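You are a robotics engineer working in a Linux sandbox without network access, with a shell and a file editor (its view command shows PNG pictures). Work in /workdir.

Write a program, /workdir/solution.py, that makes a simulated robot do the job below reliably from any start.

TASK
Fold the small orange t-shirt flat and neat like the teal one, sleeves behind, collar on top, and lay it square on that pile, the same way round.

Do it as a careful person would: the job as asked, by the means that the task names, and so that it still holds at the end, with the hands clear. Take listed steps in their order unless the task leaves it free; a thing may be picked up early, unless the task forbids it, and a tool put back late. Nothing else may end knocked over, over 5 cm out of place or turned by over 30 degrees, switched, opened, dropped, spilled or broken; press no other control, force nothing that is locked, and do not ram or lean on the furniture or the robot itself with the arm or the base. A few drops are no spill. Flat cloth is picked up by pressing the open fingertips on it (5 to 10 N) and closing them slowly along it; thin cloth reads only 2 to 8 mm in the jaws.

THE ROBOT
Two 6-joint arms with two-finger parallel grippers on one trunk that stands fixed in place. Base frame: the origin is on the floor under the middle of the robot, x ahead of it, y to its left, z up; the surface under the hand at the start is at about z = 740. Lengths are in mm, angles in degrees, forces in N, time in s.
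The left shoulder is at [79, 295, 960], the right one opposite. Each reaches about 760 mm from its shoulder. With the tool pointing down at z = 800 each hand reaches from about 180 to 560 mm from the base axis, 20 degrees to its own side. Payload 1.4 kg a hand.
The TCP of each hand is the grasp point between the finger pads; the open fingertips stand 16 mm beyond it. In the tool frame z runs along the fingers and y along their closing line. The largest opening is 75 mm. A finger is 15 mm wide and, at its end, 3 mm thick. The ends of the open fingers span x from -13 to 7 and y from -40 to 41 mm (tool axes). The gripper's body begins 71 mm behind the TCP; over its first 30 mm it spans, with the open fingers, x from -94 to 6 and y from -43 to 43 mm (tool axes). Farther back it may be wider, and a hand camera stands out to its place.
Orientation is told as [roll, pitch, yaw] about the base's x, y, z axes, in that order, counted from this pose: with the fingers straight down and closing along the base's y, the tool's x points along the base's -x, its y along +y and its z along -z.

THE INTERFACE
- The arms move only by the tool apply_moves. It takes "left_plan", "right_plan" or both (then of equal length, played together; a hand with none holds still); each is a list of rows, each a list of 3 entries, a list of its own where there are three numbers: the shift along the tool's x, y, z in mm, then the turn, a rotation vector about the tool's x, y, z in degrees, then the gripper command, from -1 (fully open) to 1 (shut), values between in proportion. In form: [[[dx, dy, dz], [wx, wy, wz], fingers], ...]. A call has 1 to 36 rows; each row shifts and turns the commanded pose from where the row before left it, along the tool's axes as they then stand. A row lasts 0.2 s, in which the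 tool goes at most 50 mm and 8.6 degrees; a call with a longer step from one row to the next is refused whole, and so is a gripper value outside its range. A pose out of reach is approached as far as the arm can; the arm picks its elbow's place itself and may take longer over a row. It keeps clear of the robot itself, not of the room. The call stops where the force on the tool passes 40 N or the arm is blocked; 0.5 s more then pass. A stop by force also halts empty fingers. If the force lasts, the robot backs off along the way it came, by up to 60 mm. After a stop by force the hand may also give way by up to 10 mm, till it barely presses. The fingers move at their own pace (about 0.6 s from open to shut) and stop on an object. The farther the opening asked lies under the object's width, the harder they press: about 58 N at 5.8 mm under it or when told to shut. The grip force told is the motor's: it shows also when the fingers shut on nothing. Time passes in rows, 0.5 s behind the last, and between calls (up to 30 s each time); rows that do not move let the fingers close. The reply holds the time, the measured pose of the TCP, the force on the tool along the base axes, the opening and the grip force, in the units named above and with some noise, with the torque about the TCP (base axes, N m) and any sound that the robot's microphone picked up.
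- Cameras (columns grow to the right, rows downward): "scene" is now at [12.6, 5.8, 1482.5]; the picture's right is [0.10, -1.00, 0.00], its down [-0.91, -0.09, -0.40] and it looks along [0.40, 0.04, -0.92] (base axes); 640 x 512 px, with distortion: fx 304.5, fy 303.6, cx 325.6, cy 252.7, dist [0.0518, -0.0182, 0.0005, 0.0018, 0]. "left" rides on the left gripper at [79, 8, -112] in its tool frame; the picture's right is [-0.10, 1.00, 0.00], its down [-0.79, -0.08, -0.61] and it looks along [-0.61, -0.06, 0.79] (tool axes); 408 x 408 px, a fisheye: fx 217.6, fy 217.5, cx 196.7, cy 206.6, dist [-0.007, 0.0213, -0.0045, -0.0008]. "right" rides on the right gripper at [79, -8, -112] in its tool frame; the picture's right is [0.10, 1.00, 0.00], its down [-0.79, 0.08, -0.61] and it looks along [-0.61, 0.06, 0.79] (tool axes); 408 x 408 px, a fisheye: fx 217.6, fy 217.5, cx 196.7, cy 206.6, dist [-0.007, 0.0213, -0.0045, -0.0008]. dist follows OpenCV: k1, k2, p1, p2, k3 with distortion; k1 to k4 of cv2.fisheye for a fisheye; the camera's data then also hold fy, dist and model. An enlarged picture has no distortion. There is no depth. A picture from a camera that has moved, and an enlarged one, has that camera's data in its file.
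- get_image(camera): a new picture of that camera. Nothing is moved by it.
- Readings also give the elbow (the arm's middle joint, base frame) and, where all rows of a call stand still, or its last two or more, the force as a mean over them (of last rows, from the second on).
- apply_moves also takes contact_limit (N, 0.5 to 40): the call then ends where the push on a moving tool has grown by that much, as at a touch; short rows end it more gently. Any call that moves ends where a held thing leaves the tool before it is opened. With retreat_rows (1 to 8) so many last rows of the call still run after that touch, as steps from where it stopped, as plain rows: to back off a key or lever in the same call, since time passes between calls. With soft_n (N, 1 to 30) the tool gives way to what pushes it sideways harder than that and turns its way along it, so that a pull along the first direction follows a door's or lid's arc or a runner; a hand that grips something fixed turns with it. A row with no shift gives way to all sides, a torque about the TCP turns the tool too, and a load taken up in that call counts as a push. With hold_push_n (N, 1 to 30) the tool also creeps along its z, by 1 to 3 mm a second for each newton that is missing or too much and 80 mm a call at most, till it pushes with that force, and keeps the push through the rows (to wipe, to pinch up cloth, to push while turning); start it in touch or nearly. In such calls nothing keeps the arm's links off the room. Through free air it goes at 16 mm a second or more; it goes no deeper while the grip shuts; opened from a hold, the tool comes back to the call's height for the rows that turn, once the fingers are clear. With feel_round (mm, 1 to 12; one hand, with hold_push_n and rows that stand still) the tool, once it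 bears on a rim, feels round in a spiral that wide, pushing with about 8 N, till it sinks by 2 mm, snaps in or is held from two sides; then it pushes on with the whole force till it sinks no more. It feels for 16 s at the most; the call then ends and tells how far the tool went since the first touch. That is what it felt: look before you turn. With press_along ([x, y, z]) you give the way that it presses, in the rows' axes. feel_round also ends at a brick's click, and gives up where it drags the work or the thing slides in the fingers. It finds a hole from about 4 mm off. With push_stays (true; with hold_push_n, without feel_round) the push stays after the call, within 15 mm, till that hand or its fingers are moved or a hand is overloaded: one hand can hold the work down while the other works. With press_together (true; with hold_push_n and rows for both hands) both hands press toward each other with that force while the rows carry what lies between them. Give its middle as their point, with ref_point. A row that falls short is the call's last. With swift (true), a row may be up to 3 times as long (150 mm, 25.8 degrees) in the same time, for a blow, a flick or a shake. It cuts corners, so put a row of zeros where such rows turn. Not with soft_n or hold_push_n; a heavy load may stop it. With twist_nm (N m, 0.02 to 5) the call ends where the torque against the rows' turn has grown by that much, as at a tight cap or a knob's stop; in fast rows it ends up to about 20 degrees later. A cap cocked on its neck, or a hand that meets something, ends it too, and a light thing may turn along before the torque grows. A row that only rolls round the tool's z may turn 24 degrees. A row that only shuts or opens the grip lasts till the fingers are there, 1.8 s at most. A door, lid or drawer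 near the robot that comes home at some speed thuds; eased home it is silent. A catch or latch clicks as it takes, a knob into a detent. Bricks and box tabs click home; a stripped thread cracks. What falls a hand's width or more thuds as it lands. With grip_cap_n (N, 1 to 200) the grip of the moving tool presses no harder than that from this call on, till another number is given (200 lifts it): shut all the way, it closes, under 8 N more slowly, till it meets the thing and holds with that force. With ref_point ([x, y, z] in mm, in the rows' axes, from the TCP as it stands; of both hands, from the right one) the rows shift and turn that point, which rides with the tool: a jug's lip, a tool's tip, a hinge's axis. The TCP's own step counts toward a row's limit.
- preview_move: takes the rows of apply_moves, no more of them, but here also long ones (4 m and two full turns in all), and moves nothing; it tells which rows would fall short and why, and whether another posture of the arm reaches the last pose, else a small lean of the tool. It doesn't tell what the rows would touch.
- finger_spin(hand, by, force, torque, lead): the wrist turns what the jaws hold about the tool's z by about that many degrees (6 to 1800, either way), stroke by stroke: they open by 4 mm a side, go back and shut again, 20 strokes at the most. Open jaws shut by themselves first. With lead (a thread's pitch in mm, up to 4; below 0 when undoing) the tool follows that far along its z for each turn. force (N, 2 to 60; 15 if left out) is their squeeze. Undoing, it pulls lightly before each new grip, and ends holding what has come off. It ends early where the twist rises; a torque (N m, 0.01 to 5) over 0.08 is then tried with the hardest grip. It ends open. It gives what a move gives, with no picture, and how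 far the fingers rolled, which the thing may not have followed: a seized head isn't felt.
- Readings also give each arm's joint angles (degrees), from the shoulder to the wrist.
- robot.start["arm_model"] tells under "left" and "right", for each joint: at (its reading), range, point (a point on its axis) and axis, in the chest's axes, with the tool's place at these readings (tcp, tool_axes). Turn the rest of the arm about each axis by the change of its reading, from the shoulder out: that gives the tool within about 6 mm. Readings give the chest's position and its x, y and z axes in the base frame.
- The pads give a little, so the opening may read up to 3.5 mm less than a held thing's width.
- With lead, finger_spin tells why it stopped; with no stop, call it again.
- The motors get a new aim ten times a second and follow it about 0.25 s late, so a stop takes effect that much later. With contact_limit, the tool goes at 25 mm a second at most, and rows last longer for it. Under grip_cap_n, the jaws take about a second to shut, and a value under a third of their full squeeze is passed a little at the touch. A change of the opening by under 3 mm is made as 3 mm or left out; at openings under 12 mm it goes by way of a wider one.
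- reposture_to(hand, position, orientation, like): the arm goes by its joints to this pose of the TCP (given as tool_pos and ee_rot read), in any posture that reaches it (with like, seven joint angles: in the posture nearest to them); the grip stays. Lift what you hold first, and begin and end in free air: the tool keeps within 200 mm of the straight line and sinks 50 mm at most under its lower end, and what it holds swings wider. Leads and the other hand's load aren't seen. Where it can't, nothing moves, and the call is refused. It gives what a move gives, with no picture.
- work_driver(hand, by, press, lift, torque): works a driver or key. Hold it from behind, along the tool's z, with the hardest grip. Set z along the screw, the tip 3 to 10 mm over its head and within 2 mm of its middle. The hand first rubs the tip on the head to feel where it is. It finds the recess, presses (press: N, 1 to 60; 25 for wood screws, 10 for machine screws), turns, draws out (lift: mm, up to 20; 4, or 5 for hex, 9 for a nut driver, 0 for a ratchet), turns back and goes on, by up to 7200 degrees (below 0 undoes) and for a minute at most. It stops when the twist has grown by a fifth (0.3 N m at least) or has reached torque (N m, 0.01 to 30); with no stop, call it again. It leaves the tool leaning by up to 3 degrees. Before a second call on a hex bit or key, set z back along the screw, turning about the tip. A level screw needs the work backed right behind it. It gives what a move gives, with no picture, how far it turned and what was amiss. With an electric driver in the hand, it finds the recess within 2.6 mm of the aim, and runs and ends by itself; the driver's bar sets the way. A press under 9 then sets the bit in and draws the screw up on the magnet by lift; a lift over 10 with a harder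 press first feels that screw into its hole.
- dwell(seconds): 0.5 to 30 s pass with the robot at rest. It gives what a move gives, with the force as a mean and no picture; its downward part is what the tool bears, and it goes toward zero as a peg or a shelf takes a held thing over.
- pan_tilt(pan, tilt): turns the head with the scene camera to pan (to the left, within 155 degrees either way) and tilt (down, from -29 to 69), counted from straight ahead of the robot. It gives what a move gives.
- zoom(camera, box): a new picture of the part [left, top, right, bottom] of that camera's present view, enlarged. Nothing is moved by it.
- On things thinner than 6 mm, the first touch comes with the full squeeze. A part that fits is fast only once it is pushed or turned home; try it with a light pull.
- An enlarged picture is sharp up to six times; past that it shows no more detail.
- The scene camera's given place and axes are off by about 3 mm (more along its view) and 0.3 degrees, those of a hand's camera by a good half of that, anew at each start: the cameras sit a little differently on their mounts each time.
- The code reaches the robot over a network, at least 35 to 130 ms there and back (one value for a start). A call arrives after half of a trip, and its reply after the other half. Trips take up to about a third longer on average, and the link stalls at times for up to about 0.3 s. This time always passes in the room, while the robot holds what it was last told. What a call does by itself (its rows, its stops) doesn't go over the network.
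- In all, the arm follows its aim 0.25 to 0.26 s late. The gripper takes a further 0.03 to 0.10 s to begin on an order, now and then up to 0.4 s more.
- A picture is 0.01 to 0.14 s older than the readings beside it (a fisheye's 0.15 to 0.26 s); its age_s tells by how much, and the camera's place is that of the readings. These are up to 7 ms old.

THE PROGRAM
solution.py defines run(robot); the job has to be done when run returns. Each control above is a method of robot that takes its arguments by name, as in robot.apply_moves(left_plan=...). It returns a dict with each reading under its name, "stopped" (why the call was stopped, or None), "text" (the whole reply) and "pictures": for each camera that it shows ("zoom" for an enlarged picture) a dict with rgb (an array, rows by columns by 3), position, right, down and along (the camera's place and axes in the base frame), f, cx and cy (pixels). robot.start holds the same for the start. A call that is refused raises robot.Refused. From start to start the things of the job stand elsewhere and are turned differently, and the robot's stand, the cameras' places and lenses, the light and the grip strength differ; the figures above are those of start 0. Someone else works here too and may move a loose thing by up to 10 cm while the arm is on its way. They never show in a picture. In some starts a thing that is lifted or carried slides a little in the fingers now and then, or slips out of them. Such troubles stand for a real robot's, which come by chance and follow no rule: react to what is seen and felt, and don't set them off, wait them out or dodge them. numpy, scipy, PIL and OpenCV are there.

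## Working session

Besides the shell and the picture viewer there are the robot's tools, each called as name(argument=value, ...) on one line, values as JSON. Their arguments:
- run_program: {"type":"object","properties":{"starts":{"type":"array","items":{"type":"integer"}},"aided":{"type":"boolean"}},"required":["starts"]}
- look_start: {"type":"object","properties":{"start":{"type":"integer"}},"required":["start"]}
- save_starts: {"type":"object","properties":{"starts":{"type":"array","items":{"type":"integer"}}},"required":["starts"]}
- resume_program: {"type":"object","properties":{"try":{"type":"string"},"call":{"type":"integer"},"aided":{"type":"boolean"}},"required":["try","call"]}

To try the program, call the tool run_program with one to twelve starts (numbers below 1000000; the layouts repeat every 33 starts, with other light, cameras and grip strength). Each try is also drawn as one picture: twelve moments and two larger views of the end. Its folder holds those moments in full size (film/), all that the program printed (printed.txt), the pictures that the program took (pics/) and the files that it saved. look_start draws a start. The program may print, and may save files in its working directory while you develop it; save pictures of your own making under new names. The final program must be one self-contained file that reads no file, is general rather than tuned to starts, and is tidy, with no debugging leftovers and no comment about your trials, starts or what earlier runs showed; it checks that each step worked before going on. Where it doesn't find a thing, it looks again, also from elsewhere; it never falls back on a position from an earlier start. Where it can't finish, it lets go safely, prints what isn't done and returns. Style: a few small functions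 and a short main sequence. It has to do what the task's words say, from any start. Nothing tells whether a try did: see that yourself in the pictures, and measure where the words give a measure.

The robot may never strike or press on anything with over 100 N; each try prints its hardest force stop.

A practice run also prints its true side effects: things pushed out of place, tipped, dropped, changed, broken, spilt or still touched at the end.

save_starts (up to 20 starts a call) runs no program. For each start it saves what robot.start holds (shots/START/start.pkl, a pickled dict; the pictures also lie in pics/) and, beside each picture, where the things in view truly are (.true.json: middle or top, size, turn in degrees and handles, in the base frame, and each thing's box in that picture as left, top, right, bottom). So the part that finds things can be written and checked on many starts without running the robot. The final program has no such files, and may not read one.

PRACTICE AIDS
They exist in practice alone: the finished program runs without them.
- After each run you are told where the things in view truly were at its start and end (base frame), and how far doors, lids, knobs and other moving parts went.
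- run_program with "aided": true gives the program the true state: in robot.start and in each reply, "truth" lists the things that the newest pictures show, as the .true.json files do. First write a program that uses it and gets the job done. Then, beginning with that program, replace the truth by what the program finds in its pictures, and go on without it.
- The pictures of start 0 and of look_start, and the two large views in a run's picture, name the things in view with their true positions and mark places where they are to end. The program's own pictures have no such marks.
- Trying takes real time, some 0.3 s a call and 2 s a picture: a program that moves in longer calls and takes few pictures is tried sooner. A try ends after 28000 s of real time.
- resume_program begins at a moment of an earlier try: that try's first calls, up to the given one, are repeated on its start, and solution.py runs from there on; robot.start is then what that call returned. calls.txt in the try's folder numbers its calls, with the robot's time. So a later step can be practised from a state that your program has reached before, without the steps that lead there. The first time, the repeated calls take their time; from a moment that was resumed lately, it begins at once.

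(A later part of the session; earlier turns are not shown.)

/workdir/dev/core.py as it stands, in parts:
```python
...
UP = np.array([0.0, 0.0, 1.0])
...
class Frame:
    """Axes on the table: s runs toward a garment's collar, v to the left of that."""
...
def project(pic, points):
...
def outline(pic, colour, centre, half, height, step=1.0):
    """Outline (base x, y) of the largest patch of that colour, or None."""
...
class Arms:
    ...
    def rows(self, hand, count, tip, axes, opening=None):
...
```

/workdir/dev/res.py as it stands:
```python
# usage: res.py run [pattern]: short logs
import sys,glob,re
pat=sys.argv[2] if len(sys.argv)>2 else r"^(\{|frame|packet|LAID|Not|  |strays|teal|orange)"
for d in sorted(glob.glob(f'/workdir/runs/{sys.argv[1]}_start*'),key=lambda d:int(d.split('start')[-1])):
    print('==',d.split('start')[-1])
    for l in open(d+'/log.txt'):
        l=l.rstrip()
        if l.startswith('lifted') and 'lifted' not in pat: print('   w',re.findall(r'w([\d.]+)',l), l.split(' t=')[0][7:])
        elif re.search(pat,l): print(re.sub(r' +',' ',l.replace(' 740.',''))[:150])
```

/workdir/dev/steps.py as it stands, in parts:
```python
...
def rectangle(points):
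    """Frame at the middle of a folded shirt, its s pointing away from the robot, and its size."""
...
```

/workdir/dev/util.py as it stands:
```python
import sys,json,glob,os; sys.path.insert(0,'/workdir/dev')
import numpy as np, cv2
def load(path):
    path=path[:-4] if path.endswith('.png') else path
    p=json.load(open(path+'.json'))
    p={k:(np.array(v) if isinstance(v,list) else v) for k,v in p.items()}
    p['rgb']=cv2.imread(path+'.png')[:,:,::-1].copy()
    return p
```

View /workdir/dev/a.png

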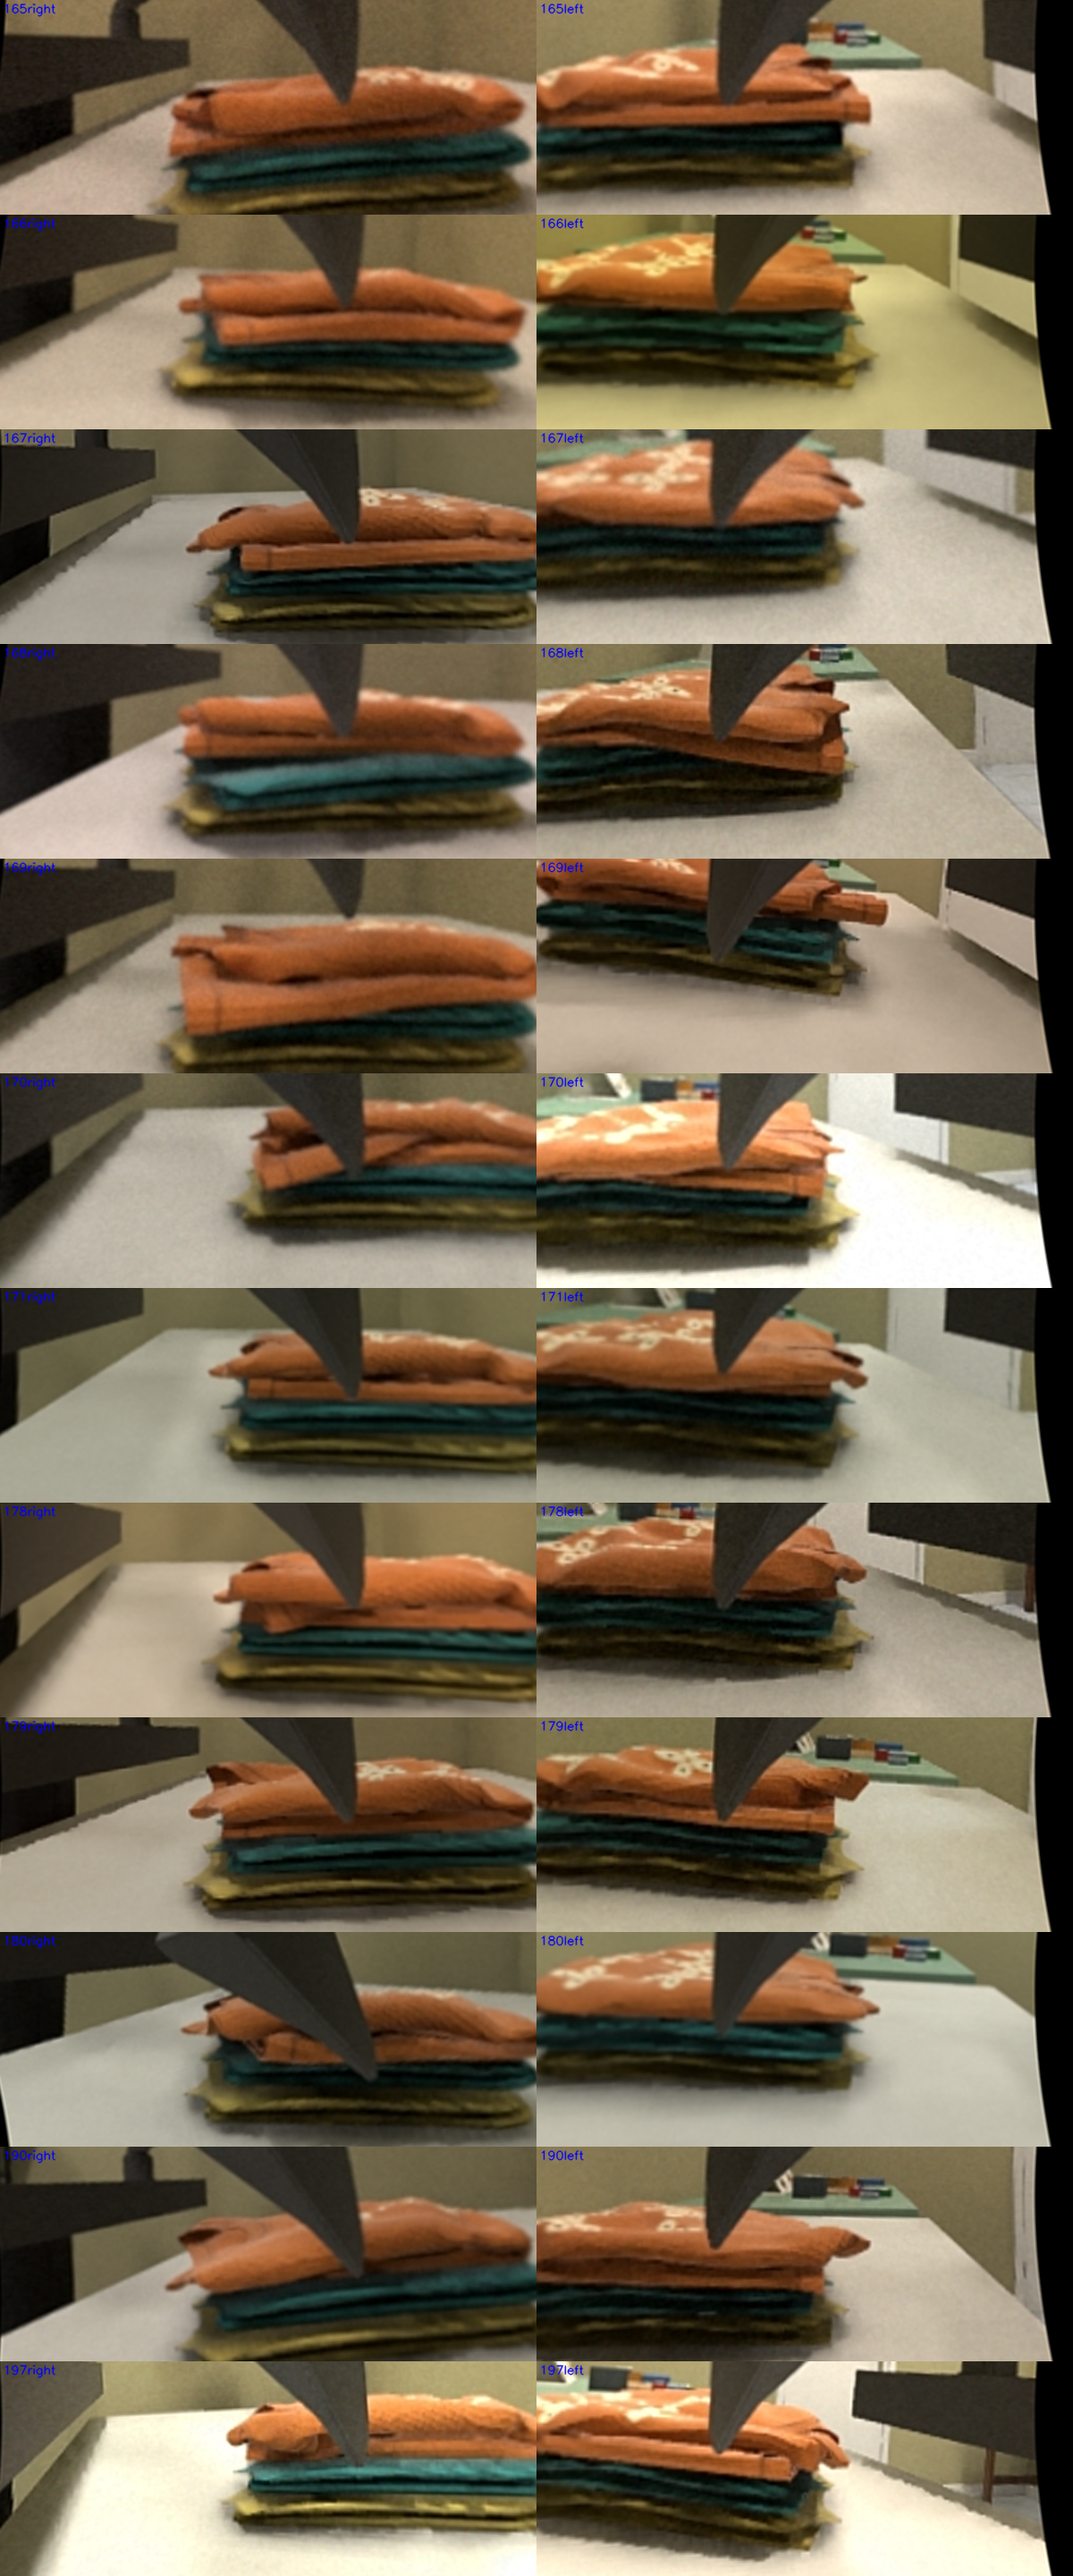

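```bash
cd /workdir/runs; for s in 169 165 170 190; do echo "== $s"; grep -E "^(pressed|lifted|  stopped)" 061_start$s/log.txt | sed -E 's/np.float64//g; s/ t=[0-9\/]+//; s/\[ +/[/g; s/ +/ /g; s/\.0,/,/g' | cut -c1-170 | sed -E 's/^lifted.*w([0-9.]+) .*w([0-9.]+)/   -> \1 \2/'; done
```

```text
== 169
pressed {'left': [3, -16, (4.9)], 'right': [3, 8, (0.0)]} | l [265 147 742] e[2 -2 13] F[-2 0 13] w32.8 | r [366 -170 743] e[3 4 15] F[-3 0 10] w32.8
pressed {'left': [-3, 1, (-2.3)], 'right': [-3, 5, (0.0)]} | l [269 131 743] e[2 -2 13] F[-1 0 10] w32.8 | r [371 -165 744] e[5 1 15] F[0 -1 7] w33.0
pressed {'left': [-5, 0, (-4.6)], 'right': [-3, 0, (0.0)]} | l [268 131 742] e[4 -3 13] F[-2 0 11] w32.8 | r [369 -160 744] e[5 2 15] F[-1 -1 7] w33.0
   -> 0.0 33.0
pressed {'left': [0, -14, (-1.0)], 'right': [3, 13, (0.0)]} | l [257 141 742] e[3 -3 14] F[-2 -1 15] w32.8 | r [362 -176 743] e[3 4 16] F[-2 0 9] w32.8
pressed {'left': [1, -1, (7.4)], 'right': [-2, 4, (0.0)]} | l [256 129 742] e[2 -1 14] F[-2 0 15] w32.8 | r [366 -166 744] e[4 1 17] F[-2 0 8] w32.8
pressed {'left': [0, 1, (-7.2)], 'right': [-1, 1, (0.0)]} | l [256 128 742] e[1 -1 14] F[-1 0 12] w32.8 | r [364 -162 743] e[5 1 17] F[-2 0 11] w32.8
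   -> 0.5 32.8
pressed {'left': [-2, -15, (-1.1)], 'right': [-9, 13, (0.0)]} | l [247 139 741] e[3 -2 15] F[-4 0 16] w32.5 | r [359 -177 743] e[3 2 18] F[-3 -1 11] w32.8
pressed {'left': [-1, -1, (-2.0)], 'right': [-21, -4, (0.0)]} | l [244 124 742] e[2 -1 16] F[-3 0 16] w32.5 | r [353 -165 743] e[6 1 18] F[-2 0 10] w32.8
pressed {'left': [-3, -2, (-2.8)], 'right': [29, 9, (0.0)]} | l [244 123 742] e[3 -1 16] F[-2 0 16] w32.8 | r [333 -169 743] e[7 1 17] F[-1 0 12] w32.8
   -> 1.8 2.1
pressed {'left': [5, -2, (6.2)], 'right': [4, 9, (0.0)]} | l [561 153 747] e[5 -1 19] F[3 1 5] w33.0 | r [477 -157 745] e[5 3 17] F[-3 -1 6] w33.0
pressed {'left': [3, -2, (0.3)], 'right': [-5, 2, (0.0)]} | l [563 152 748] e[2 0 20] F[1 1 6] w33.0 | r [482 -149 744] e[6 2 17] F[-2 0 4] w33.0
pressed {'left': [-2, 1, (-0.7)], 'right': [-2, 0, (0.0)]} | l [568 149 749] e[4 -1 21] F[-3 1 6] w33.0 | r [477 -148 744] e[6 2 18] F[-1 0 5] w33.0
   -> 3.1 3.6
pressed {'left': [-7, 3, (0.6)], 'right': [-10, -1, (-0.8)]} | l [657 71 764] e[10 -2 26] F[-1 0 2] w33.0 | r [662 -45 762] e[9 4 24] F[1 1 2] w33.0
pressed {'left': [-2, -1, (0.1)], 'right': [-5, 5, (-0.3)]} | l [650 73 763] e[10 -4 25] F[-3 0 4] w33.0 | r [653 -47 762] e[10 4 24] F[0 -1 2] w33.0
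pressed {'right': [-3, 6, (-0.1)]} | l [651 72 763] e[11 -4 25] F[-4 0 4] w33.0 | r [648 -46 761] e[10 1 23] F[-3 -1 3] w33.0
   -> 2.9 0.0
pressed {'left': [-13, -3, (0.7)], 'right': [-14, 3, (-1.0)]} | l [662 69 763] e[11 -1 25] F[-4 1 4] w33.0 | r [666 -36 763] e[12 4 25] F[0 0 3] w33.0
pressed {'left': [-12, -6, (0.1)], 'right': [-6, 11, (-0.1)]} | l [654 63 764] e[16 -3 26] F[1 0 5] w33.0 | r [651 -35 762] e[11 1 24] F[-3 -1 3] w33.0
pressed {'left': [-5, -11, (-0.0)], 'right': [-9, 8, (0.0)]} | l [639 59 764] e[14 -1 26] F[0 1 2] w33.0 | r [645 -23 763] e[11 3 25] F[-1 -1 2] w33.0
   -> 2.3 2.1
pressed {'left': [1, 11, (1.3)], 'right': [3, 1, (-1.0)]} | l [419 90 761] e[12 -9 23] F[-2 1 9] w33.0 | r [455 -31 747] e[7 2 17] F[-1 0 6] w33.0
 stopped: stopped in row 3 (left hand): the force on the tool passed its limit at 40 N (the readings are from after the stop); the []
pressed {'left': [2, -9, (-1.2)]} | l [410 108 755] e[-1 -1 14] F[-4 3 10] w32.8 | r [455 -31 748] e[7 1 19] F[0 0 0] w33.0
pressed {'left': [-0, 1, (0.3)]} | l [415 99 755] e[2 0 17] F[-5 4 13] w32.8 | r [455 -31 748] e[7 1 19] F[0 0 0] w33.0
   -> 4.4 3.6
== 165
pressed {'left': [4, 1, (1.7)], 'right': [7, 0, (0.0)]} | l [259 135 742] e[1 -1 13] F[-2 2 15] w32.9 | r [371 -173 743] e[5 4 15] F[-3 1 8] w32.7
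pressed {'left': [-2, 2, (0.4)], 'right': [-2, -1, (0.0)]} | l [264 135 742] e[2 -2 13] F[-2 1 14] w32.9 | r [378 -173 743] e[5 4 15] F[-1 1 9] w32.9
   -> 2.7 3.5
pressed {'left': [-2, 0, (4.8)], 'right': [4, 0, (0.0)]} | l [544 163 742] e[4 0 20] F[-2 0 6] w32.9 | r [471 -154 744] e[6 1 18] F[-2 0 6] w32.9
pressed {'left': [1, 4, (0.3)], 'right': [-1, -1, (0.0)]} | l [542 162 743] e[3 -1 19] F[-5 2 5] w32.9 | r [472 -154 743] e[4 0 18] F[-2 -2 7] w32.9
pressed {'left': [-1, 1, (0.3)]} | l [544 165 743] e[4 -1 19] F[-2 0 6] w32.9 | r [473 -155 744] e[4 0 18] F[-2 0 6] w32.9
   -> 0.0 32.9
pressed {'left': [3, -6, (-2.0)], 'right': [6, -0, (0.0)]} | l [544 161 741] e[7 -1 23] F[-1 1 7] w33.2 | r [471 -155 743] e[7 4 21] F[-1 0 7] w32.9
pressed {'left': [1, -2, (0.0)], 'right': [-3, -2, (0.0)]} | l [545 156 741] e[5 1 23] F[-2 1 7] w32.9 | r [476 -155 743] e[6 5 21] F[-2 0 6] w32.9
   -> 2.2 3.5
pressed {'left': [-11, -0, (1.0)], 'right': [-8, -2, (-0.9)]} | l [656 73 746] e[12 0 24] F[-4 2 4] w32.9 | r [658 -50 758] e[10 3 24] F[-2 -1 4] w32.9
pressed {'left': [-3, -2, (-0.1)], 'right': [-3, 2, (-0.1)]} | l [646 72 745] e[13 -1 23] F[-5 2 4] w32.9 | r [652 -52 758] e[11 4 24] F[-2 -1 4] w32.9
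pressed {'right': [-3, 3, (0.0)]} | l [646 72 745] e[13 -1 23] F[-4 2 4] w32.9 | r [649 -50 758] e[12 3 24] F[-3 -1 5] w32.9
   -> 3.5 2.7
pressed {'left': [-3, 7, (1.8)], 'right': [-8, -2, (-1.2)]} | l [430 81 749] e[11 -5 16] F[-2 2 7] w33.2 | r [449 -51 748] e[6 3 17] F[0 -1 6] w32.4
pressed {'left': [7, 3, (-0.4)], 'right': [-2, -1, (-0.2)]} | l [425 86 747] e[8 -8 16] F[-2 1 6] w33.2 | r [442 -53 747] e[6 3 17] F[-2 -2 6] w32.4
pressed {'left': [2, -1, (-0.5)]} | l [431 90 745] e[8 -7 15] F[-2 1 6] w33.2 | r [442 -53 747] e[6 3 17] F[-1 -3 5] w32.4
   -> 0.0 32.4
pressed {'left': [-6, 6, (1.8)], 'right': [-8, -1, (-0.9)]} | l [443 75 749] e[10 -6 17] F[0 1 6] w32.9 | r [448 -56 749] e[4 4 17] F[-2 -1 6] w32.4
pressed {'left': [4, 3, (-0.4)], 'right': [-5, 1, (-0.4)]} | l [435 78 747] e[9 -8 16] F[-2 1 6] w33.2 | r [441 -59 748] e[6 4 17] F[0 -2 6] w32.4
pressed {'left': [5, 1, (-0.4)], 'right': [-2, 0, (-0.0)]} | l [436 80 745] e[6 -9 16] F[-2 1 6] w33.2 | r [437 -59 749] e[7 3 17] F[0 -1 6] w32.4
   -> 0.0 32.4
pressed {'left': [-8, 4, (1.5)], 'right': [-9, -1, (-1.3)]} | l [448 64 750] e[8 -6 16] F[-2 1 6] w32.9 | r [438 -69 749] e[7 1 16] F[-2 -2 7] w32.4
pressed {'left': [3, 3, (-0.2)], 'right': [-4, -0, (-0.3)]} | l [439 66 748] e[7 -9 16] F[-1 2 7] w33.2 | r [430 -69 748] e[8 2 16] F[0 -2 6] w32.4
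pressed {'left': [3, 0, (-0.5)], 'right': [-4, -1, (0.1)]} | l [440 68 746] e[5 -9 16] F[-1 1 6] w33.2 | r [427 -69 749] e[9 2 16] F[-1 -1 7] w32.4
   -> 1.9 5.4
== 170
pressed {'left': [-2, -2, (5.8)], 'right': [2, -2, (0.0)]} | l [269 153 742] e[3 -3 13] F[-3 0 14] w33.0 | r [360 -162 740] e[2 4 14] F[-2 0 8] w33.0
pressed {'left': [-3, 2, (-4.8)]} | l [268 151 743] e[3 -3 13] F[-2 0 11] w32.7 | r [360 -162 740] e[2 4 14] F[-1 0 8] w33.0
pressed {'left': [-1, 1, (0.2)]} | l [265 154 742] e[3 -2 13] F[-4 0 13] w33.0 | r [360 -162 740] e[2 4 14] F[-1 1 8] w33.0
   -> 2.3 3.6
pressed {'left': [2, 1, (3.4)], 'right': [2, -2, (0.0)]} | l [538 169 742] e[3 -2 20] F[1 -1 5] w33.0 | r [469 -153 740] e[1 4 18] F[-1 0 7] w33.0
pressed {'left': [-2, 3, (-0.1)]} | l [540 170 743] e[3 -2 20] F[0 -1 6] w33.0 | r [469 -153 740] e[1 4 18] F[0 0 7] w33.0
pressed {'left': [2, 1, (-0.9)]} | l [536 173 743] e[1 -2 19] F[0 0 7] w33.0 | r [469 -153 740] e[2 4 18] F[-2 0 7] w33.0
   -> 0.0 33.0
pressed {'left': [-3, 1, (0.0)], 'right': [2, -2, (0.0)]} | l [545 171 742] e[4 -1 23] F[-3 1 5] w33.0 | r [467 -155 740] e[3 4 21] F[-3 0 9] w33.0
   -> 2.6 0.0
pressed {'left': [2, -1, (-0.8)], 'right': [3, -1, (0.0)]} | l [555 159 741] e[7 -2 26] F[-2 0 6] w32.7 | r [470 -130 740] e[2 3 24] F[-3 0 9] w33.0
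   -> 2.0 2.0
pressed {'left': [-9, 6, (0.7)], 'right': [-9, -6, (-0.9)]} | l [652 67 750] e[11 -2 24] F[0 0 3] w33.0 | r [650 -56 742] e[10 6 23] F[-6 -2 4] w33.0
pressed {'left': [-2, 1, (0.1)], 'right': [-1, 1, (0.2)]} | l [644 70 750] e[11 -6 24] F[-2 2 3] w33.0 | r [640 -61 742] e[9 7 22] F[-5 -2 4] w33.0
   -> 3.0 3.0
pressed {'left': [-6, 5, (1.5)], 'right': [-2, -3, (-1.3)]} | l [435 85 753] e[9 -4 16] F[0 0 5] w32.7 | r [430 -53 748] e[6 5 16] F[-2 -1 7] w32.0
pressed {'left': [3, 1, (-0.4)], 'right': [1, 1, (0.1)]} | l [425 89 750] e[5 -5 16] F[-1 1 6] w33.0 | r [428 -57 748] e[5 5 17] F[-2 -1 6] w32.0
   -> 5.6 5.6
== 190
pressed {'left': [4, 3, (0.7)], 'right': [-3, 5, (0.0)]} | l [270 147 743] e[1 -3 13] F[-2 1 15] w33.0 | r [372 -168 742] e[5 2 15] F[-2 0 8] w33.0
pressed {'left': [-2, 1, (0.3)], 'right': [-7, 2, (0.0)]} | l [275 150 743] e[2 -3 13] F[-4 -1 15] w33.0 | r [370 -165 742] e[5 0 15] F[-2 0 8] w33.0
pressed {'right': [0, 2, (0.0)]} | l [275 150 743] e[2 -3 13] F[-2 1 12] w33.0 | r [364 -164 742] e[6 -1 15] F[-2 0 8] w33.0
   -> 1.8 2.2
pressed {'left': [-5, -9, (1.9)], 'right': [-2, -1, (0.0)]} | l [549 152 738] e[3 -5 20] F[0 1 6] w33.1 | r [468 -164 742] e[4 1 18] F[-2 0 7] w33.0
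pressed {'left': [-3, -6, (-0.1)]} | l [548 146 738] e[7 -2 20] F[-4 1 7] w33.0 | r [468 -164 742] e[4 1 18] F[-1 0 7] w33.0
pressed {'left': [1, -0, (-0.4)]} | l [544 141 739] e[6 -1 20] F[-1 1 5] w33.1 | r [468 -164 742] e[4 1 18] F[-1 1 7] w33.0
   -> 0.0 33.0
pressed {'left': [-4, -3, (-0.6)], 'right': [1, -0, (0.0)]} | l [556 143 738] e[5 -4 23] F[-2 0 6] w33.1 | r [467 -169 742] e[5 5 21] F[-2 1 7] w33.0
pressed {'left': [-0, -2, (0.0)]} | l [553 142 738] e[5 -2 23] F[-2 1 6] w33.1 | r [467 -169 742] e[5 4 21] F[-2 1 7] w33.0
   -> 2.6 2.9
pressed {'left': [-6, 5, (0.6)], 'right': [-11, -5, (-0.6)]} | l [652 76 742] e[11 -6 23] F[-1 0 4] w33.0 | r [659 -52 758] e[7 4 24] F[-4 -1 4] w33.0
pressed {'left': [1, 0, (-0.2)], 'right': [-4, 0, (-0.1)]} | l [643 80 742] e[9 -7 22] F[-3 1 4] w33.0 | r [650 -55 758] e[8 6 24] F[-2 -1 4] w33.0
pressed {'right': [-1, 2, (-0.1)]} | l [643 80 742] e[9 -7 22] F[-3 1 4] w33.0 | r [646 -55 757] e[8 6 24] F[-5 -1 4] w33.0
   -> 1.9 3.4
pressed {'left': [-1, 9, (1.4)], 'right': [-1, 0, (-0.4)]} | l [410 85 743] e[8 -7 15] F[0 1 7] w32.6 | r [439 -46 747] e[2 2 17] F[-2 -1 5] w33.3
pressed {'left': [3, 4, (-0.4)]} | l [409 90 739] e[8 -10 16] F[-2 2 7] w32.6 | r [439 -46 747] e[2 2 17] F[-1 -2 5] w33.3
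pressed {'left': [3, -7, (-1.5)]} | l [404 100 736] e[1 -5 15] F[-4 4 10] w32.3 | r [439 -45 747] e[2 2 17] F[-2 -1 5] w33.4
   -> 0.0 33.3
pressed {'left': [-4, 9, (1.4)], 'right': [0, -1, (-0.7)]} | l [415 77 743] e[8 -8 14] F[-2 2 6] w33.0 | r [438 -50 748] e[2 4 17] F[0 -1 6] w33.4
pressed {'left': [1, 2, (-0.3)]} | l [411 85 740] e[8 -9 14] F[-3 1 6] w33.0 | r [437 -50 748] e[2 4 17] F[-1 -1 7] w33.4
   -> 1.9 4.6
```

```bash
cd /workdir/dev; head -30 tops.py; cat pk.py | head -30; ls ../runs/061_start178/pics | grep png | tr '\n' ' '; python3 res.py 061 "^frame" | grep -v "^   w" | awk '/^==/{if(prev)print prev; print} {prev=$0} END{print prev}'
```

```text
# usage: tops.py out run starts first last [size]: top views of the zoom pictures
from util import *
from core import *
out,run=sys.argv[1],sys.argv[2]
starts=sys.argv[3].split(','); sel=sys.argv[4]; size=int(sys.argv[5]) if len(sys.argv)>5 else 300
rows=[]
for s in starts:
    fs=sorted(glob.glob(f'/workdir/runs/{run}_start{s}/pics/*_zoom.png'))
    fs=eval('fs['+sel+']')
    row=[]
    for f in fs:
        p=load(f)
        d=p['along']; d=d+p['right']*(p['rgb'].shape[1]/2-p['cx'])/p['f']+p['down']*(p['rgb'].shape[0]/2-p['cy'])/p['f']; c=p['position']+d*(745-p['position'][2])/d[2]
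        o=outline(p,'orange',c,330,5,2.0)
        half=250
        if o is not None:
            c=(o.max(0)+o.min(0))/2; half=max(np.ptp(o,axis=0).max()/2+20,150)
        im=top_view(p,c,half,8,2*half/size)[::-1,::-1,::-1][:size,:size].clip(0,255).astype(np.uint8).copy()
        cv2.putText(im,s+' '+os.path.basename(f)[:3],(3,14),0,0.45,(255,255,255),1,cv2.LINE_AA)
        row.append(im)
    rows.append(row)
cols=int(sys.argv[6]) if len(sys.argv)>6 else None
if cols:
    t=sum(rows,[]); rows=[t[i:i+cols] for i in range(0,len(t),cols)]
n=max(map(len,rows))
cv2.imwrite(f'/workdir/dev/{out}.png',np.vstack([np.hstack(r+[np.zeros((size,size,3),np.uint8)]*(n-len(r))) for r in rows]))
# usage: pk.py out run starts size cols : the packet as it lies on the table (first zoom that shows it)
from util import *
from core import *
out,run=sys.argv[1],sys.argv[2]; size=int(sys.argv[4]); cols=int(sys.argv[5])
tiles=[]
for s in sys.argv[3].split(','):
    for f in sorted(glob.glob(f'/workdir/runs/{run}_start{s}/pics/*_zoom.png')):
        p=load(f); o=outline(p,'orange',(450,0),330,14,3.0)
        if o is None: continue
        e=np.ptp(o,axis=0); c=(o.max(0)+o.min(0))/2
        if 170<e[0]<300 and 140<e[1]<260 and abs(c[1])<70:
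            uv=project(p,[[c[0]+i,c[1]+j,754] for i in(-1,1) for j in (-1,1)]*1)
            d=project(p,np.c_[o,np.full(len(o),754)])
            if d.min()<3 or (d.max(0)>np.array(p['rgb'].shape[1::-1])-4).any(): continue
            g=np.linspace(145,-145,size); x,y=np.meshgrid(c[0]+g,c[1]+g,indexing='ij')
            uv=project(p,np.dstack([x,y,np.full_like(x,754)])).astype(np.float32)
            im=cv2.remap(p['rgb'],uv[...,0],uv[...,1],cv2.INTER_CUBIC)[...,::-1].copy()
            cv2.putText(im,'%s %s'%(s,e.round()),(3,14),0,0.45,(0,0,0),1,cv2.LINE_AA); tiles.append(im); break
while len(tiles)%cols: tiles.append(np.zeros_like(tiles[0]))
cv2.imwrite(f'/workdir/dev/{out}.png',np.vstack([np.hstack(tiles[i:i+cols]) for i in range(0,len(tiles),cols)]))
000_left.png 000_right.png 000_scene.png 005_scene.png 006_zoom.png 007_scene.png 008_zoom.png 010_scene.png 024_scene.png 025_zoom.png 027_scene.png 033_left.png 034_right.png 040_left.png 041_right.png 047_right.png 059_scene.png 060_zoom.png 062_scene.png 074_scene.png 075_zoom.png 077_scene.png 083_left.png 084_right.png 091_left.png 103_scene.png 104_zoom.png 106_scene.png 121_scene.png 122_zoom.png 124_scene.png 129_left.png 130_right.png 137_left.png 138_right.png 149_scene.png 150_zoom.png 151_scene.png 152_zoom.png 154_scene.png 157_right.png 159_right.png 164_scene.png 165_zoom.png 166_scene.png 167_zoom.png 169_scene.png 174_left.png 175_right.png 179_left.png 185_left.png 192_zoom.png 199_scene.png 200_zoom.png 203_right.png 209_left.png 212_scene.png 213_zoom.png 215_scene.png 218_right.png 220_right.png 225_scene.png 226_zoom.png == 165
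frame [235. -1.] 2.0 gap 4.8 v+ [88. 83.] v- [-88. -83.] ext [ 3. -89.] [437. 88.]
== 166
frame [231. -0.] 1.3 gap 4.5 v+ [93. 78.] v- [-88. -81.] ext [ 1. -91.] [448. 92.]
== 167
frame [229. 1.] 0.5 gap 4.3 v+ [88. 79.] v- [-89. -80.] ext [ 1. -90.] [447. 87.]
== 168
frame [230. 3.] -0.1 gap 4.9 v+ [87. 80.] v- [-87. -80.] ext [ 0. -86.] [444. 86.]
== 169
frame [242. -7.] 2.2 gap 6.8 v+ [88. 84.] v- [-98. -82.] ext [ -1. -97.] [436. 89.]
== 170
frame [227. 17.] -1.1 gap 5.7 v+ [100. 86.] v- [-98. -83.] ext [ 2. -105.] [444. 99.]
== 171
frame [231. 5.] 0.8 gap 4.8 v+ [86. 81.] v- [-88. -79.] ext [ 1. -89.] [443. 85.]
== 178
frame [223. 3.] 0.7 gap 3.9 v+ [86. 82.] v- [-87. -81.] ext [ 2. -89.] [444. 86.]
== 179
frame [234. -5.] 1.7 gap 4.4 v+ [89. 80.] v- [-87. -83.] ext [ 2. -88.] [444. 88.]
== 180
frame [231. 7.] 0.1 gap 3.2 v+ [84. 83.] v- [-80. -86.] ext [ 1. -85.] [448. 84.]
== 190
frame [233. -4.] 2.1 gap 2.4 v+ [87. 83.] v- [-86. -85.] ext [ 1. -86.] [446. 88.]
== 197
frame [238. 3.] 2.0 gap 4.3 v+ [87. 81.] v- [-87. -81.] ext [ 2. -89.] [447. 86.]
```

```bash
cd /workdir/dev; cat > st.py <<'E'
# usage: st.py out run starts : the last view of the strip before the collar fold, then the first of the packet
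from util import *
from core import *
out,run=sys.argv[1],sys.argv[2]; k=float(sys.argv[4]) if len(sys.argv)>4 else 0.8
cols=[]
for s in sys.argv[3].split(','):
    fs=sorted(glob.glob(f'/workdir/runs/{run}_start{s}/pics/*_zoom.png')); strip=pk=None
    for f in fs:
        p=load(f); o=outline(p,'orange',(450,0),330,8,3.0)
        if o is None: continue
        e=np.ptp(o,axis=0); c=(o.max(0)+o.min(0))/2
        if e[0]>400 and e[1]<260: strip=p
        d=project(p,np.c_[o,np.full(len(o),754)])
        if d.min()<3 or (d.max(0)>np.array(p['rgb'].shape[1::-1])-4).any(): continue
        if strip and 170<e[0]<300 and 140<e[1]<260 and abs(c[1])<70: pk=p; break
    ims=[]
    for p,(x0,x1),z in ((strip,(700,200),748),(pk,(480,180),754)):
        x,y=np.meshgrid(np.arange(x0,x1,-1/k),np.arange(125,-115,-1/k),indexing='ij')
        if p is None: ims.append(np.zeros(x.shape+(3,),np.uint8)); continue
        uv=project(p,np.dstack([x,y,np.full_like(x,z)])).astype(np.float32)
        im=cv2.remap(p['rgb'],uv[...,0],uv[...,1],cv2.INTER_CUBIC)[...,::-1].astype(float)
        ims.append((im*(190/np.percentile(im,90))).clip(0,255).astype(np.uint8))
    im=np.vstack(ims); cv2.putText(im,s,(3,14),0,0.5,(0,0,0),1,cv2.LINE_AA); cols.append(im)
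n=6
while len(cols)%n: cols.append(np.zeros_like(cols[0]))
cv2.imwrite(f'/workdir/dev/{out}.png',np.vstack([np.hstack(cols[i:i+n]) for i in range(0,len(cols),n)]))
E
python3 st.py a 061 165,166,167,168,169,170,171,178,179,180,190,197 1.1
```

```text
(no output)
```

View /workdir/dev/a.png

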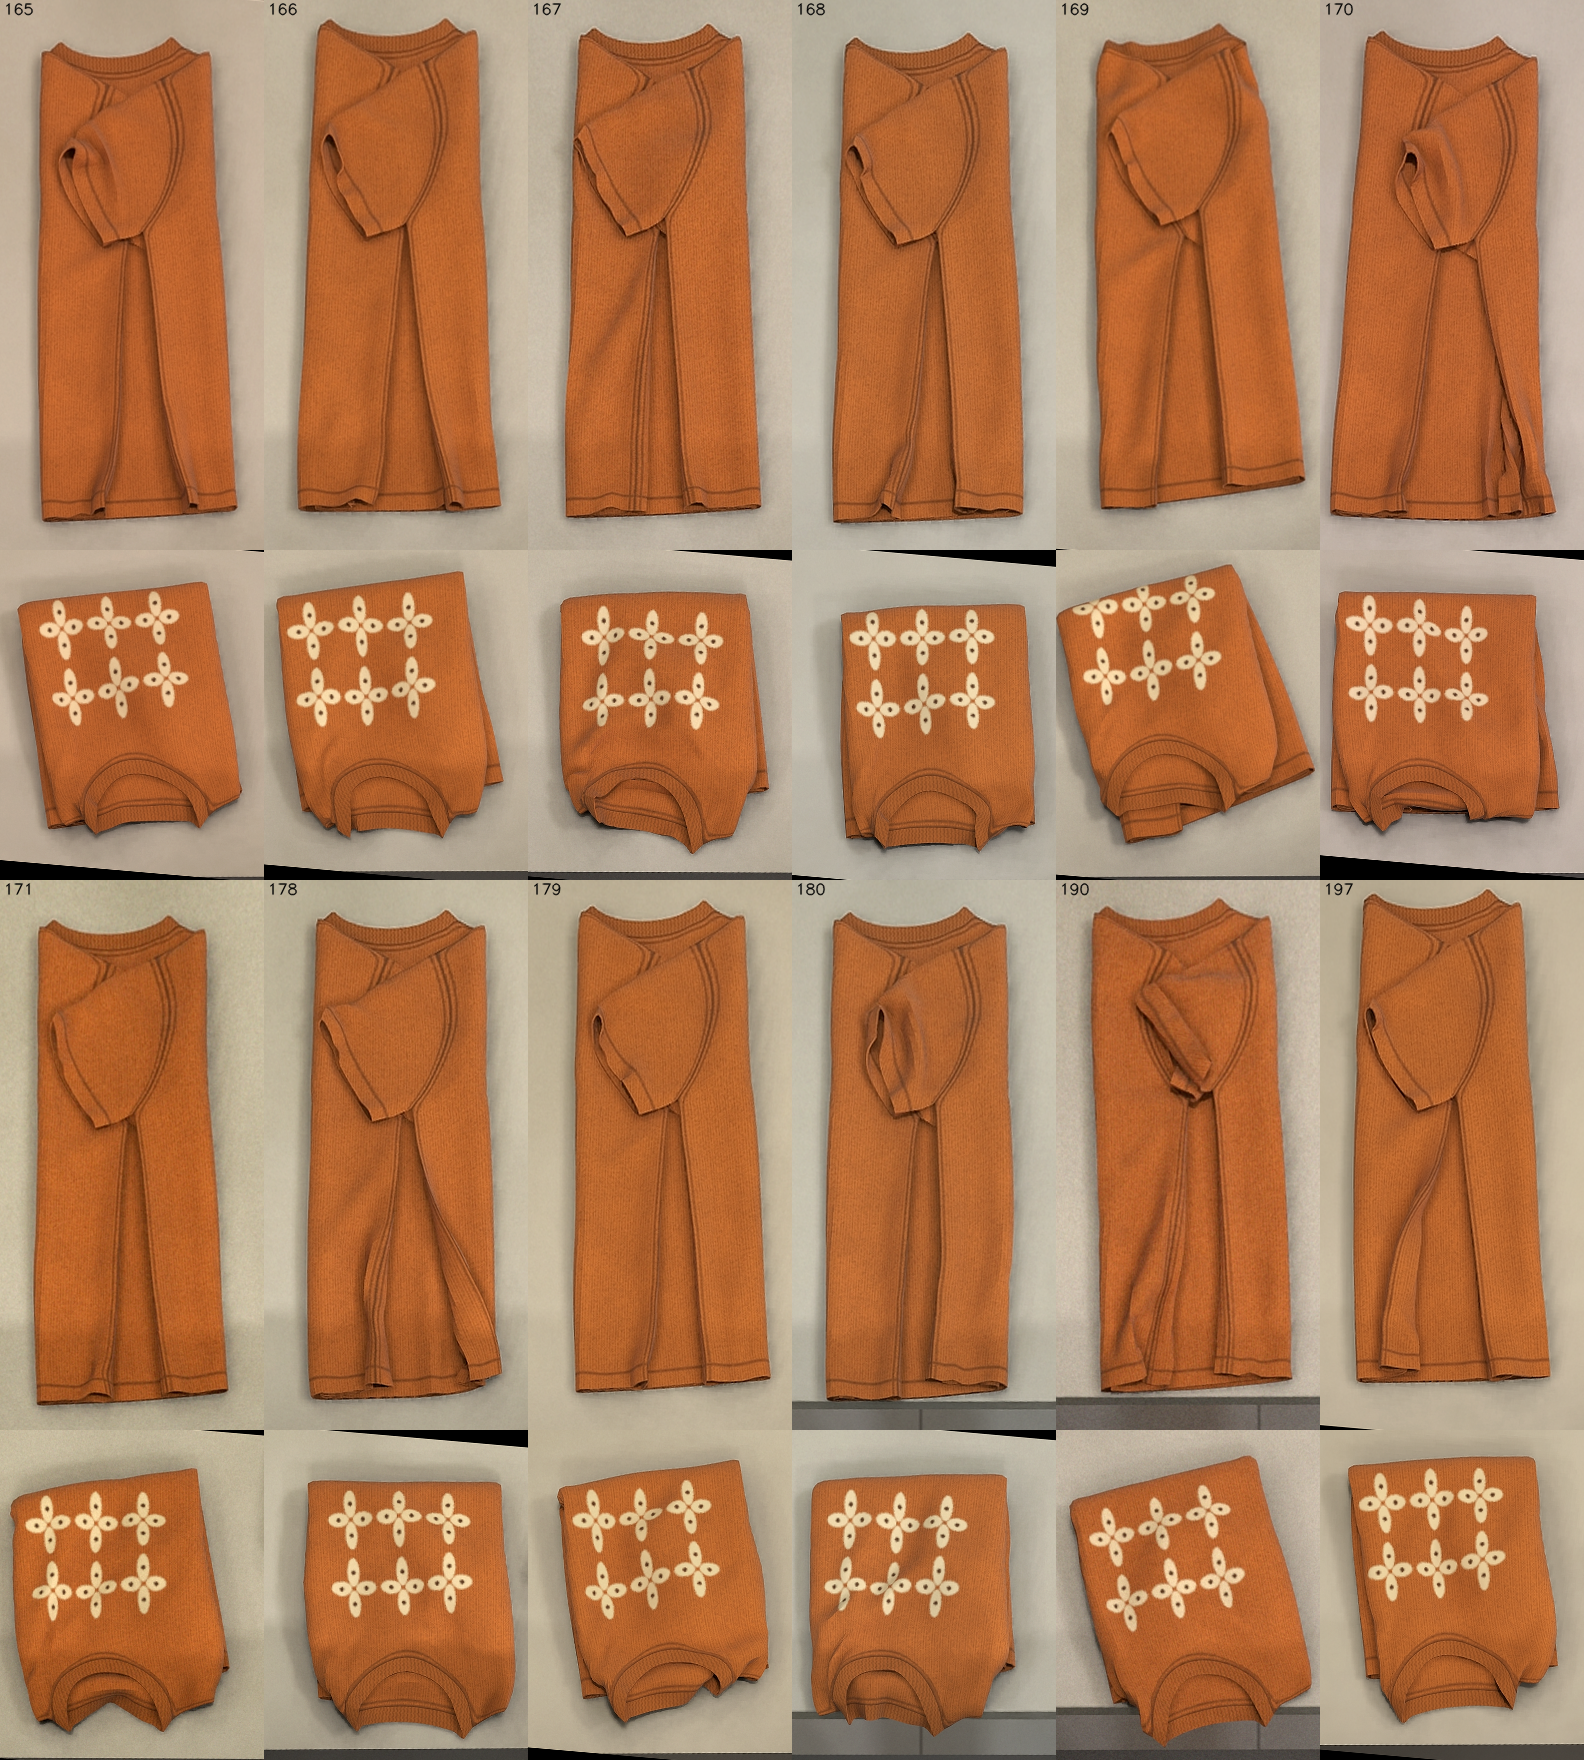

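```bash
cd /workdir/runs; for s in 165 166 167 168 169 170 171 178 179 180 190 197; do echo "$s $(grep -E '^teal' 061_start$s/log.txt | tail -1)"; grep -E "^(across|down)" 061_start$s/log.txt | sed -E 's/ t=[0-9\/]+//; s/\[ +/[/g; s/ +/ /g'; done; ls 061_start168/pics | grep png | tail -22 | tr '\n' ' '; cat ../dev/show.py
```

```text
165 teal [ 418. -281.  740.] 7.2 [216. 183.] None
across | l [287 -223 841] e[-1 2 -1] F[0 2 0] w1.9 | r [306 -364 842] e[0 5 -3] F[-1 1 -1] w5.4
down | l [500 -202 797] e[-2 -3 1] F[-3 3 1] w1.9 | r [517 -345 799] e[-3 -3 2] F[-3 0 0] w5.4
166 teal [ 399. -301.  740.] 1.0 [221. 187.] None
across | l [277 -231 849] e[4 1 6] F[0 2 0] w2.1 | r [276 -375 843] e[0 2 -1] F[0 1 0] w4.9
down | l [492 -231 805] e[-2 -4 10] F[2 -4 0] w2.1 | r [493 -375 800] e[-4 -2 2] F[-3 1 -1] w4.9
167 teal [ 417. -285.  740.] -5.5 [219. 184.] None
across | l [300 -202 851] e[0 -1 8] F[-3 3 0] w5.3 | r [284 -341 841] e[-3 4 -3] F[-1 2 0] w4.7
down | l [512 -228 808] e[-7 -5 12] F[-3 3 1] w5.0 | r [503 -362 799] e[-2 4 2] F[-1 1 0] w5.0
168 teal [ 388. -277.  740.] 9.0 [219. 186.] None
across | l [251 -227 847] e[-3 1 4] F[1 1 1] w5.4 | r [278 -362 843] e[2 3 -2] F[1 0 0] w5.1
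down | l [466 -198 804] e[-6 -4 8] F[-5 4 0] w5.4 | r [488 -333 800] e[-5 -2 3] F[-2 0 0] w5.1
169 teal [ 387. -295.  740.] -0.3 [217. 185.] None
across | l [269 -223 847] e[4 1 4] F[-1 2 0] w4.2 | r [268 -361 857] e[4 5 13] F[-1 0 0] w3.6
down | l [481 -229 808] e[-2 -4 13] F[-5 4 3] w4.2 | r [485 -369 817] e[3 -2 19] F[-4 0 0] w3.6
170 teal [ 403. -278.  740.] -13.4 [218. 182.] None
across | l [298 -178 850] e[-1 -2 7] F[-3 2 0] w5.6 | r [268 -316 844] e[4 7 0] F[3 2 -1] w5.6
down | l [513 -233 805] e[-2 -7 9] F[4 -4 1] w5.3 | r [477 -368 799] e[0 7 2] F[-1 1 0] w5.6
171 teal [ 454. -237.  740.] -6.7 [217. 182.] None
across | l [328 -154 852] e[1 -4 9] F[-2 1 0] w5.0 | r [313 -287 844] e[3 6 0] F[1 1 0] w4.8
down | l [553 -186 812] e[-4 -9 16] F[-5 5 1] w4.8 | r [537 -316 800] e[-2 4 3] F[-4 1 -1] w4.8
178 teal [ 392. -244.  740.] -17.4 [220. 182.] None
across | l [293 -135 846] e[4 0 3] F[-2 2 0] w4.4 | r [248 -272 846] e[3 4 2] F[1 1 0] w4.8
down | l [507 -209 802] e[0 -6 6] F[3 -4 2] w4.4 | r [459 -341 799] e[-2 3 2] F[-2 1 0] w4.8
179 teal [ 465. -272.  740.] 8.8 [220. 187.] None
across | l [336 -220 848] e[3 2 5] F[1 -2 0] w4.7 | r [353 -357 845] e[0 4 1] F[-1 1 0] w5.0
down | l [545 -192 802] e[-5 -3 6] F[-7 4 1] w4.6 | r [570 -326 791] e[-1 1 -6] F[5 0 2] w5.0
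180 teal [ 522. -239.  740.] 15.2 [220. 187.] None
across | l [381 -201 849] e[-1 -2 6] F[-2 2 -1] w4.9 | r [418 -339 843] e[-4 6 -1] F[-4 1 -1] w5.3
down | l [590 -151 809] e[-5 -9 14] F[-6 2 2] w4.9 | r [631 -285 790] e[-4 2 -7] F[0 0 1] w5.3
190 teal [ 488. -249.  740.] 13.7 [220. 186.] None
across | l [349 -208 845] e[-2 0 2] F[-2 4 0] w1.9 | r [383 -347 844] e[-2 3 0] F[-2 1 -1] w4.6
down | l [563 -162 801] e[-2 -5 6] F[2 -1 0] w1.9 | r [593 -298 800] e[-6 0 3] F[-4 0 -1] w4.6
197 teal [ 399. -262.  740.] -19.9 [221. 183.] None
across | l [301 -153 849] e[4 -4 7] F[1 -2 1] w5.3 | r [254 -282 847] e[6 3 3] F[3 1 -1] w3.0
down | l [513 -237 812] e[-1 -9 16] F[-4 3 2] w5.3 | r [464 -361 801] e[-1 2 3] F[-2 0 0] w3.0
163_right.png 168_scene.png 169_zoom.png 170_scene.png 171_zoom.png 173_scene.png 178_left.png 179_right.png 184_left.png 185_right.png 192_zoom.png 199_scene.png 200_zoom.png 203_right.png 209_left.png 212_scene.png 213_zoom.png 215_scene.png 218_right.png 220_right.png 225_scene.png 226_zoom.png # usage: show.py out size cols run[,run] [expr]: pictures of runs in order
import cv2,glob,numpy as np,os,sys
out,size,cols,runs=sys.argv[1:5]; size=int(size); cols=int(cols); expr=sys.argv[5] if len(sys.argv)>5 else 'A'
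rows=[]
for r in runs.split(','):
    d=sorted(glob.glob(f'/workdir/runs/{r}*'))[0]
    fs=sorted(glob.glob(d+'/pics/*.png'))
    Z=[f for f in fs if 'zoom' in f]; L=[f for f in fs if 'left' in f]; R=[f for f in fs if 'right' in f]; S=[f for f in fs if 'scene' in f]
    A=[f for f in fs if 'scene' not in f]
    t=[]
    for f in eval(expr):
        im=cv2.imread(f)
        if 'right' in f: im=im[30:330,50:350]
        if 'left' in f: im=im[20:310,55:345][::-1,::-1]
        h,w=im.shape[:2]; m=max(h,w); c=np.zeros((m,m,3),np.uint8); c[:h,:w]=im
        im=cv2.resize(c,(size,size),interpolation=cv2.INTER_AREA); cv2.putText(im,f'{r} '+os.path.basename(f)[:-4],(3,14),0,0.45,(255,255,255),1); t.append(im)
    rows+=[t[i:i+cols] for i in range(0,len(t),cols)]
cv2.imwrite(f'/workdir/dev/{out}.png',np.vstack([np.hstack(r+[np.zeros((size,size,3),np.uint8)]*(cols-len(r))) for r in rows]))
```

View /workdir/runs/061_start168/film.png

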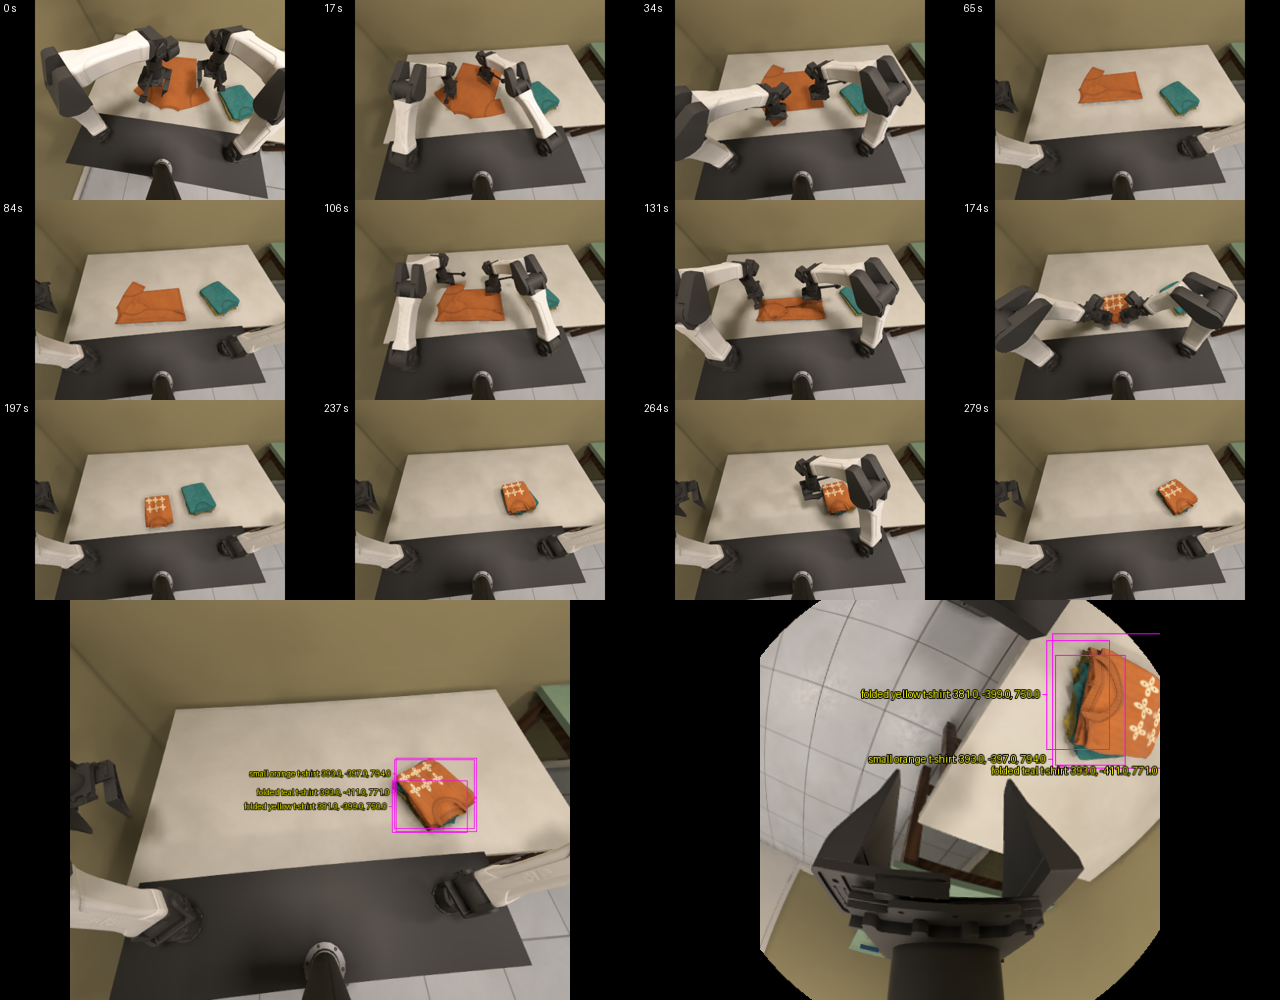

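```bash
cd /workdir/dev; cat > cr.py <<'E'
# usage: cr.py out run starts : pile before the carry, at the crossing, and after
from util import *
from core import *
import re
out,run=sys.argv[1],sys.argv[2]; rows=[]
for s in sys.argv[3].split(','):
    d=f'/workdir/runs/{run}_start{s}'
    t=[l for l in open(d+'/log.txt') if l.startswith('teal')][-1]
    x,y,_,a=map(float,re.findall(r'-?\d+\.?\d*',t)[:4])
    fs=sorted(glob.glob(d+'/pics/*.png')); n=lambda f:int(os.path.basename(f)[:3])
    Z=[f for f in fs if 'zoom' in f]; S={n(f) for f in fs if 'scene' in f}
    i=[k for k,f in enumerate(Z) if n(f)-1 not in S][-1]
    F=Frame((x,y),a); row=[]
    for f in (Z[i-2],Z[i],Z[i+1]):
        p=load(f); s_,v_=np.meshgrid(np.arange(160,-300,-1.),np.arange(190,-190,-1.),indexing='ij')
        P=F.origin+s_[...,None]*F.s+v_[...,None]*F.v+36*UP
        uv=project(p,P).astype(np.float32); im=cv2.remap(p['rgb'],uv[...,0],uv[...,1],cv2.INTER_LINEAR)[...,::-1].copy()
        cv2.rectangle(im,(190-93,160-110),(190+93,160+110),(255,0,0),1); cv2.putText(im,s+' '+str(n(f)),(3,14),0,0.5,(255,255,255),1); row.append(im)
    rows.append(np.hstack(row))
if len(rows)%2: rows.append(rows[0]*0)
cv2.imwrite(f'/workdir/dev/{out}.png',np.vstack([np.hstack(rows[i:i+2]) for i in range(0,len(rows),2)]))
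E
python3 cr.py a 061 168,197,166,179
```

```text
(no output)
```

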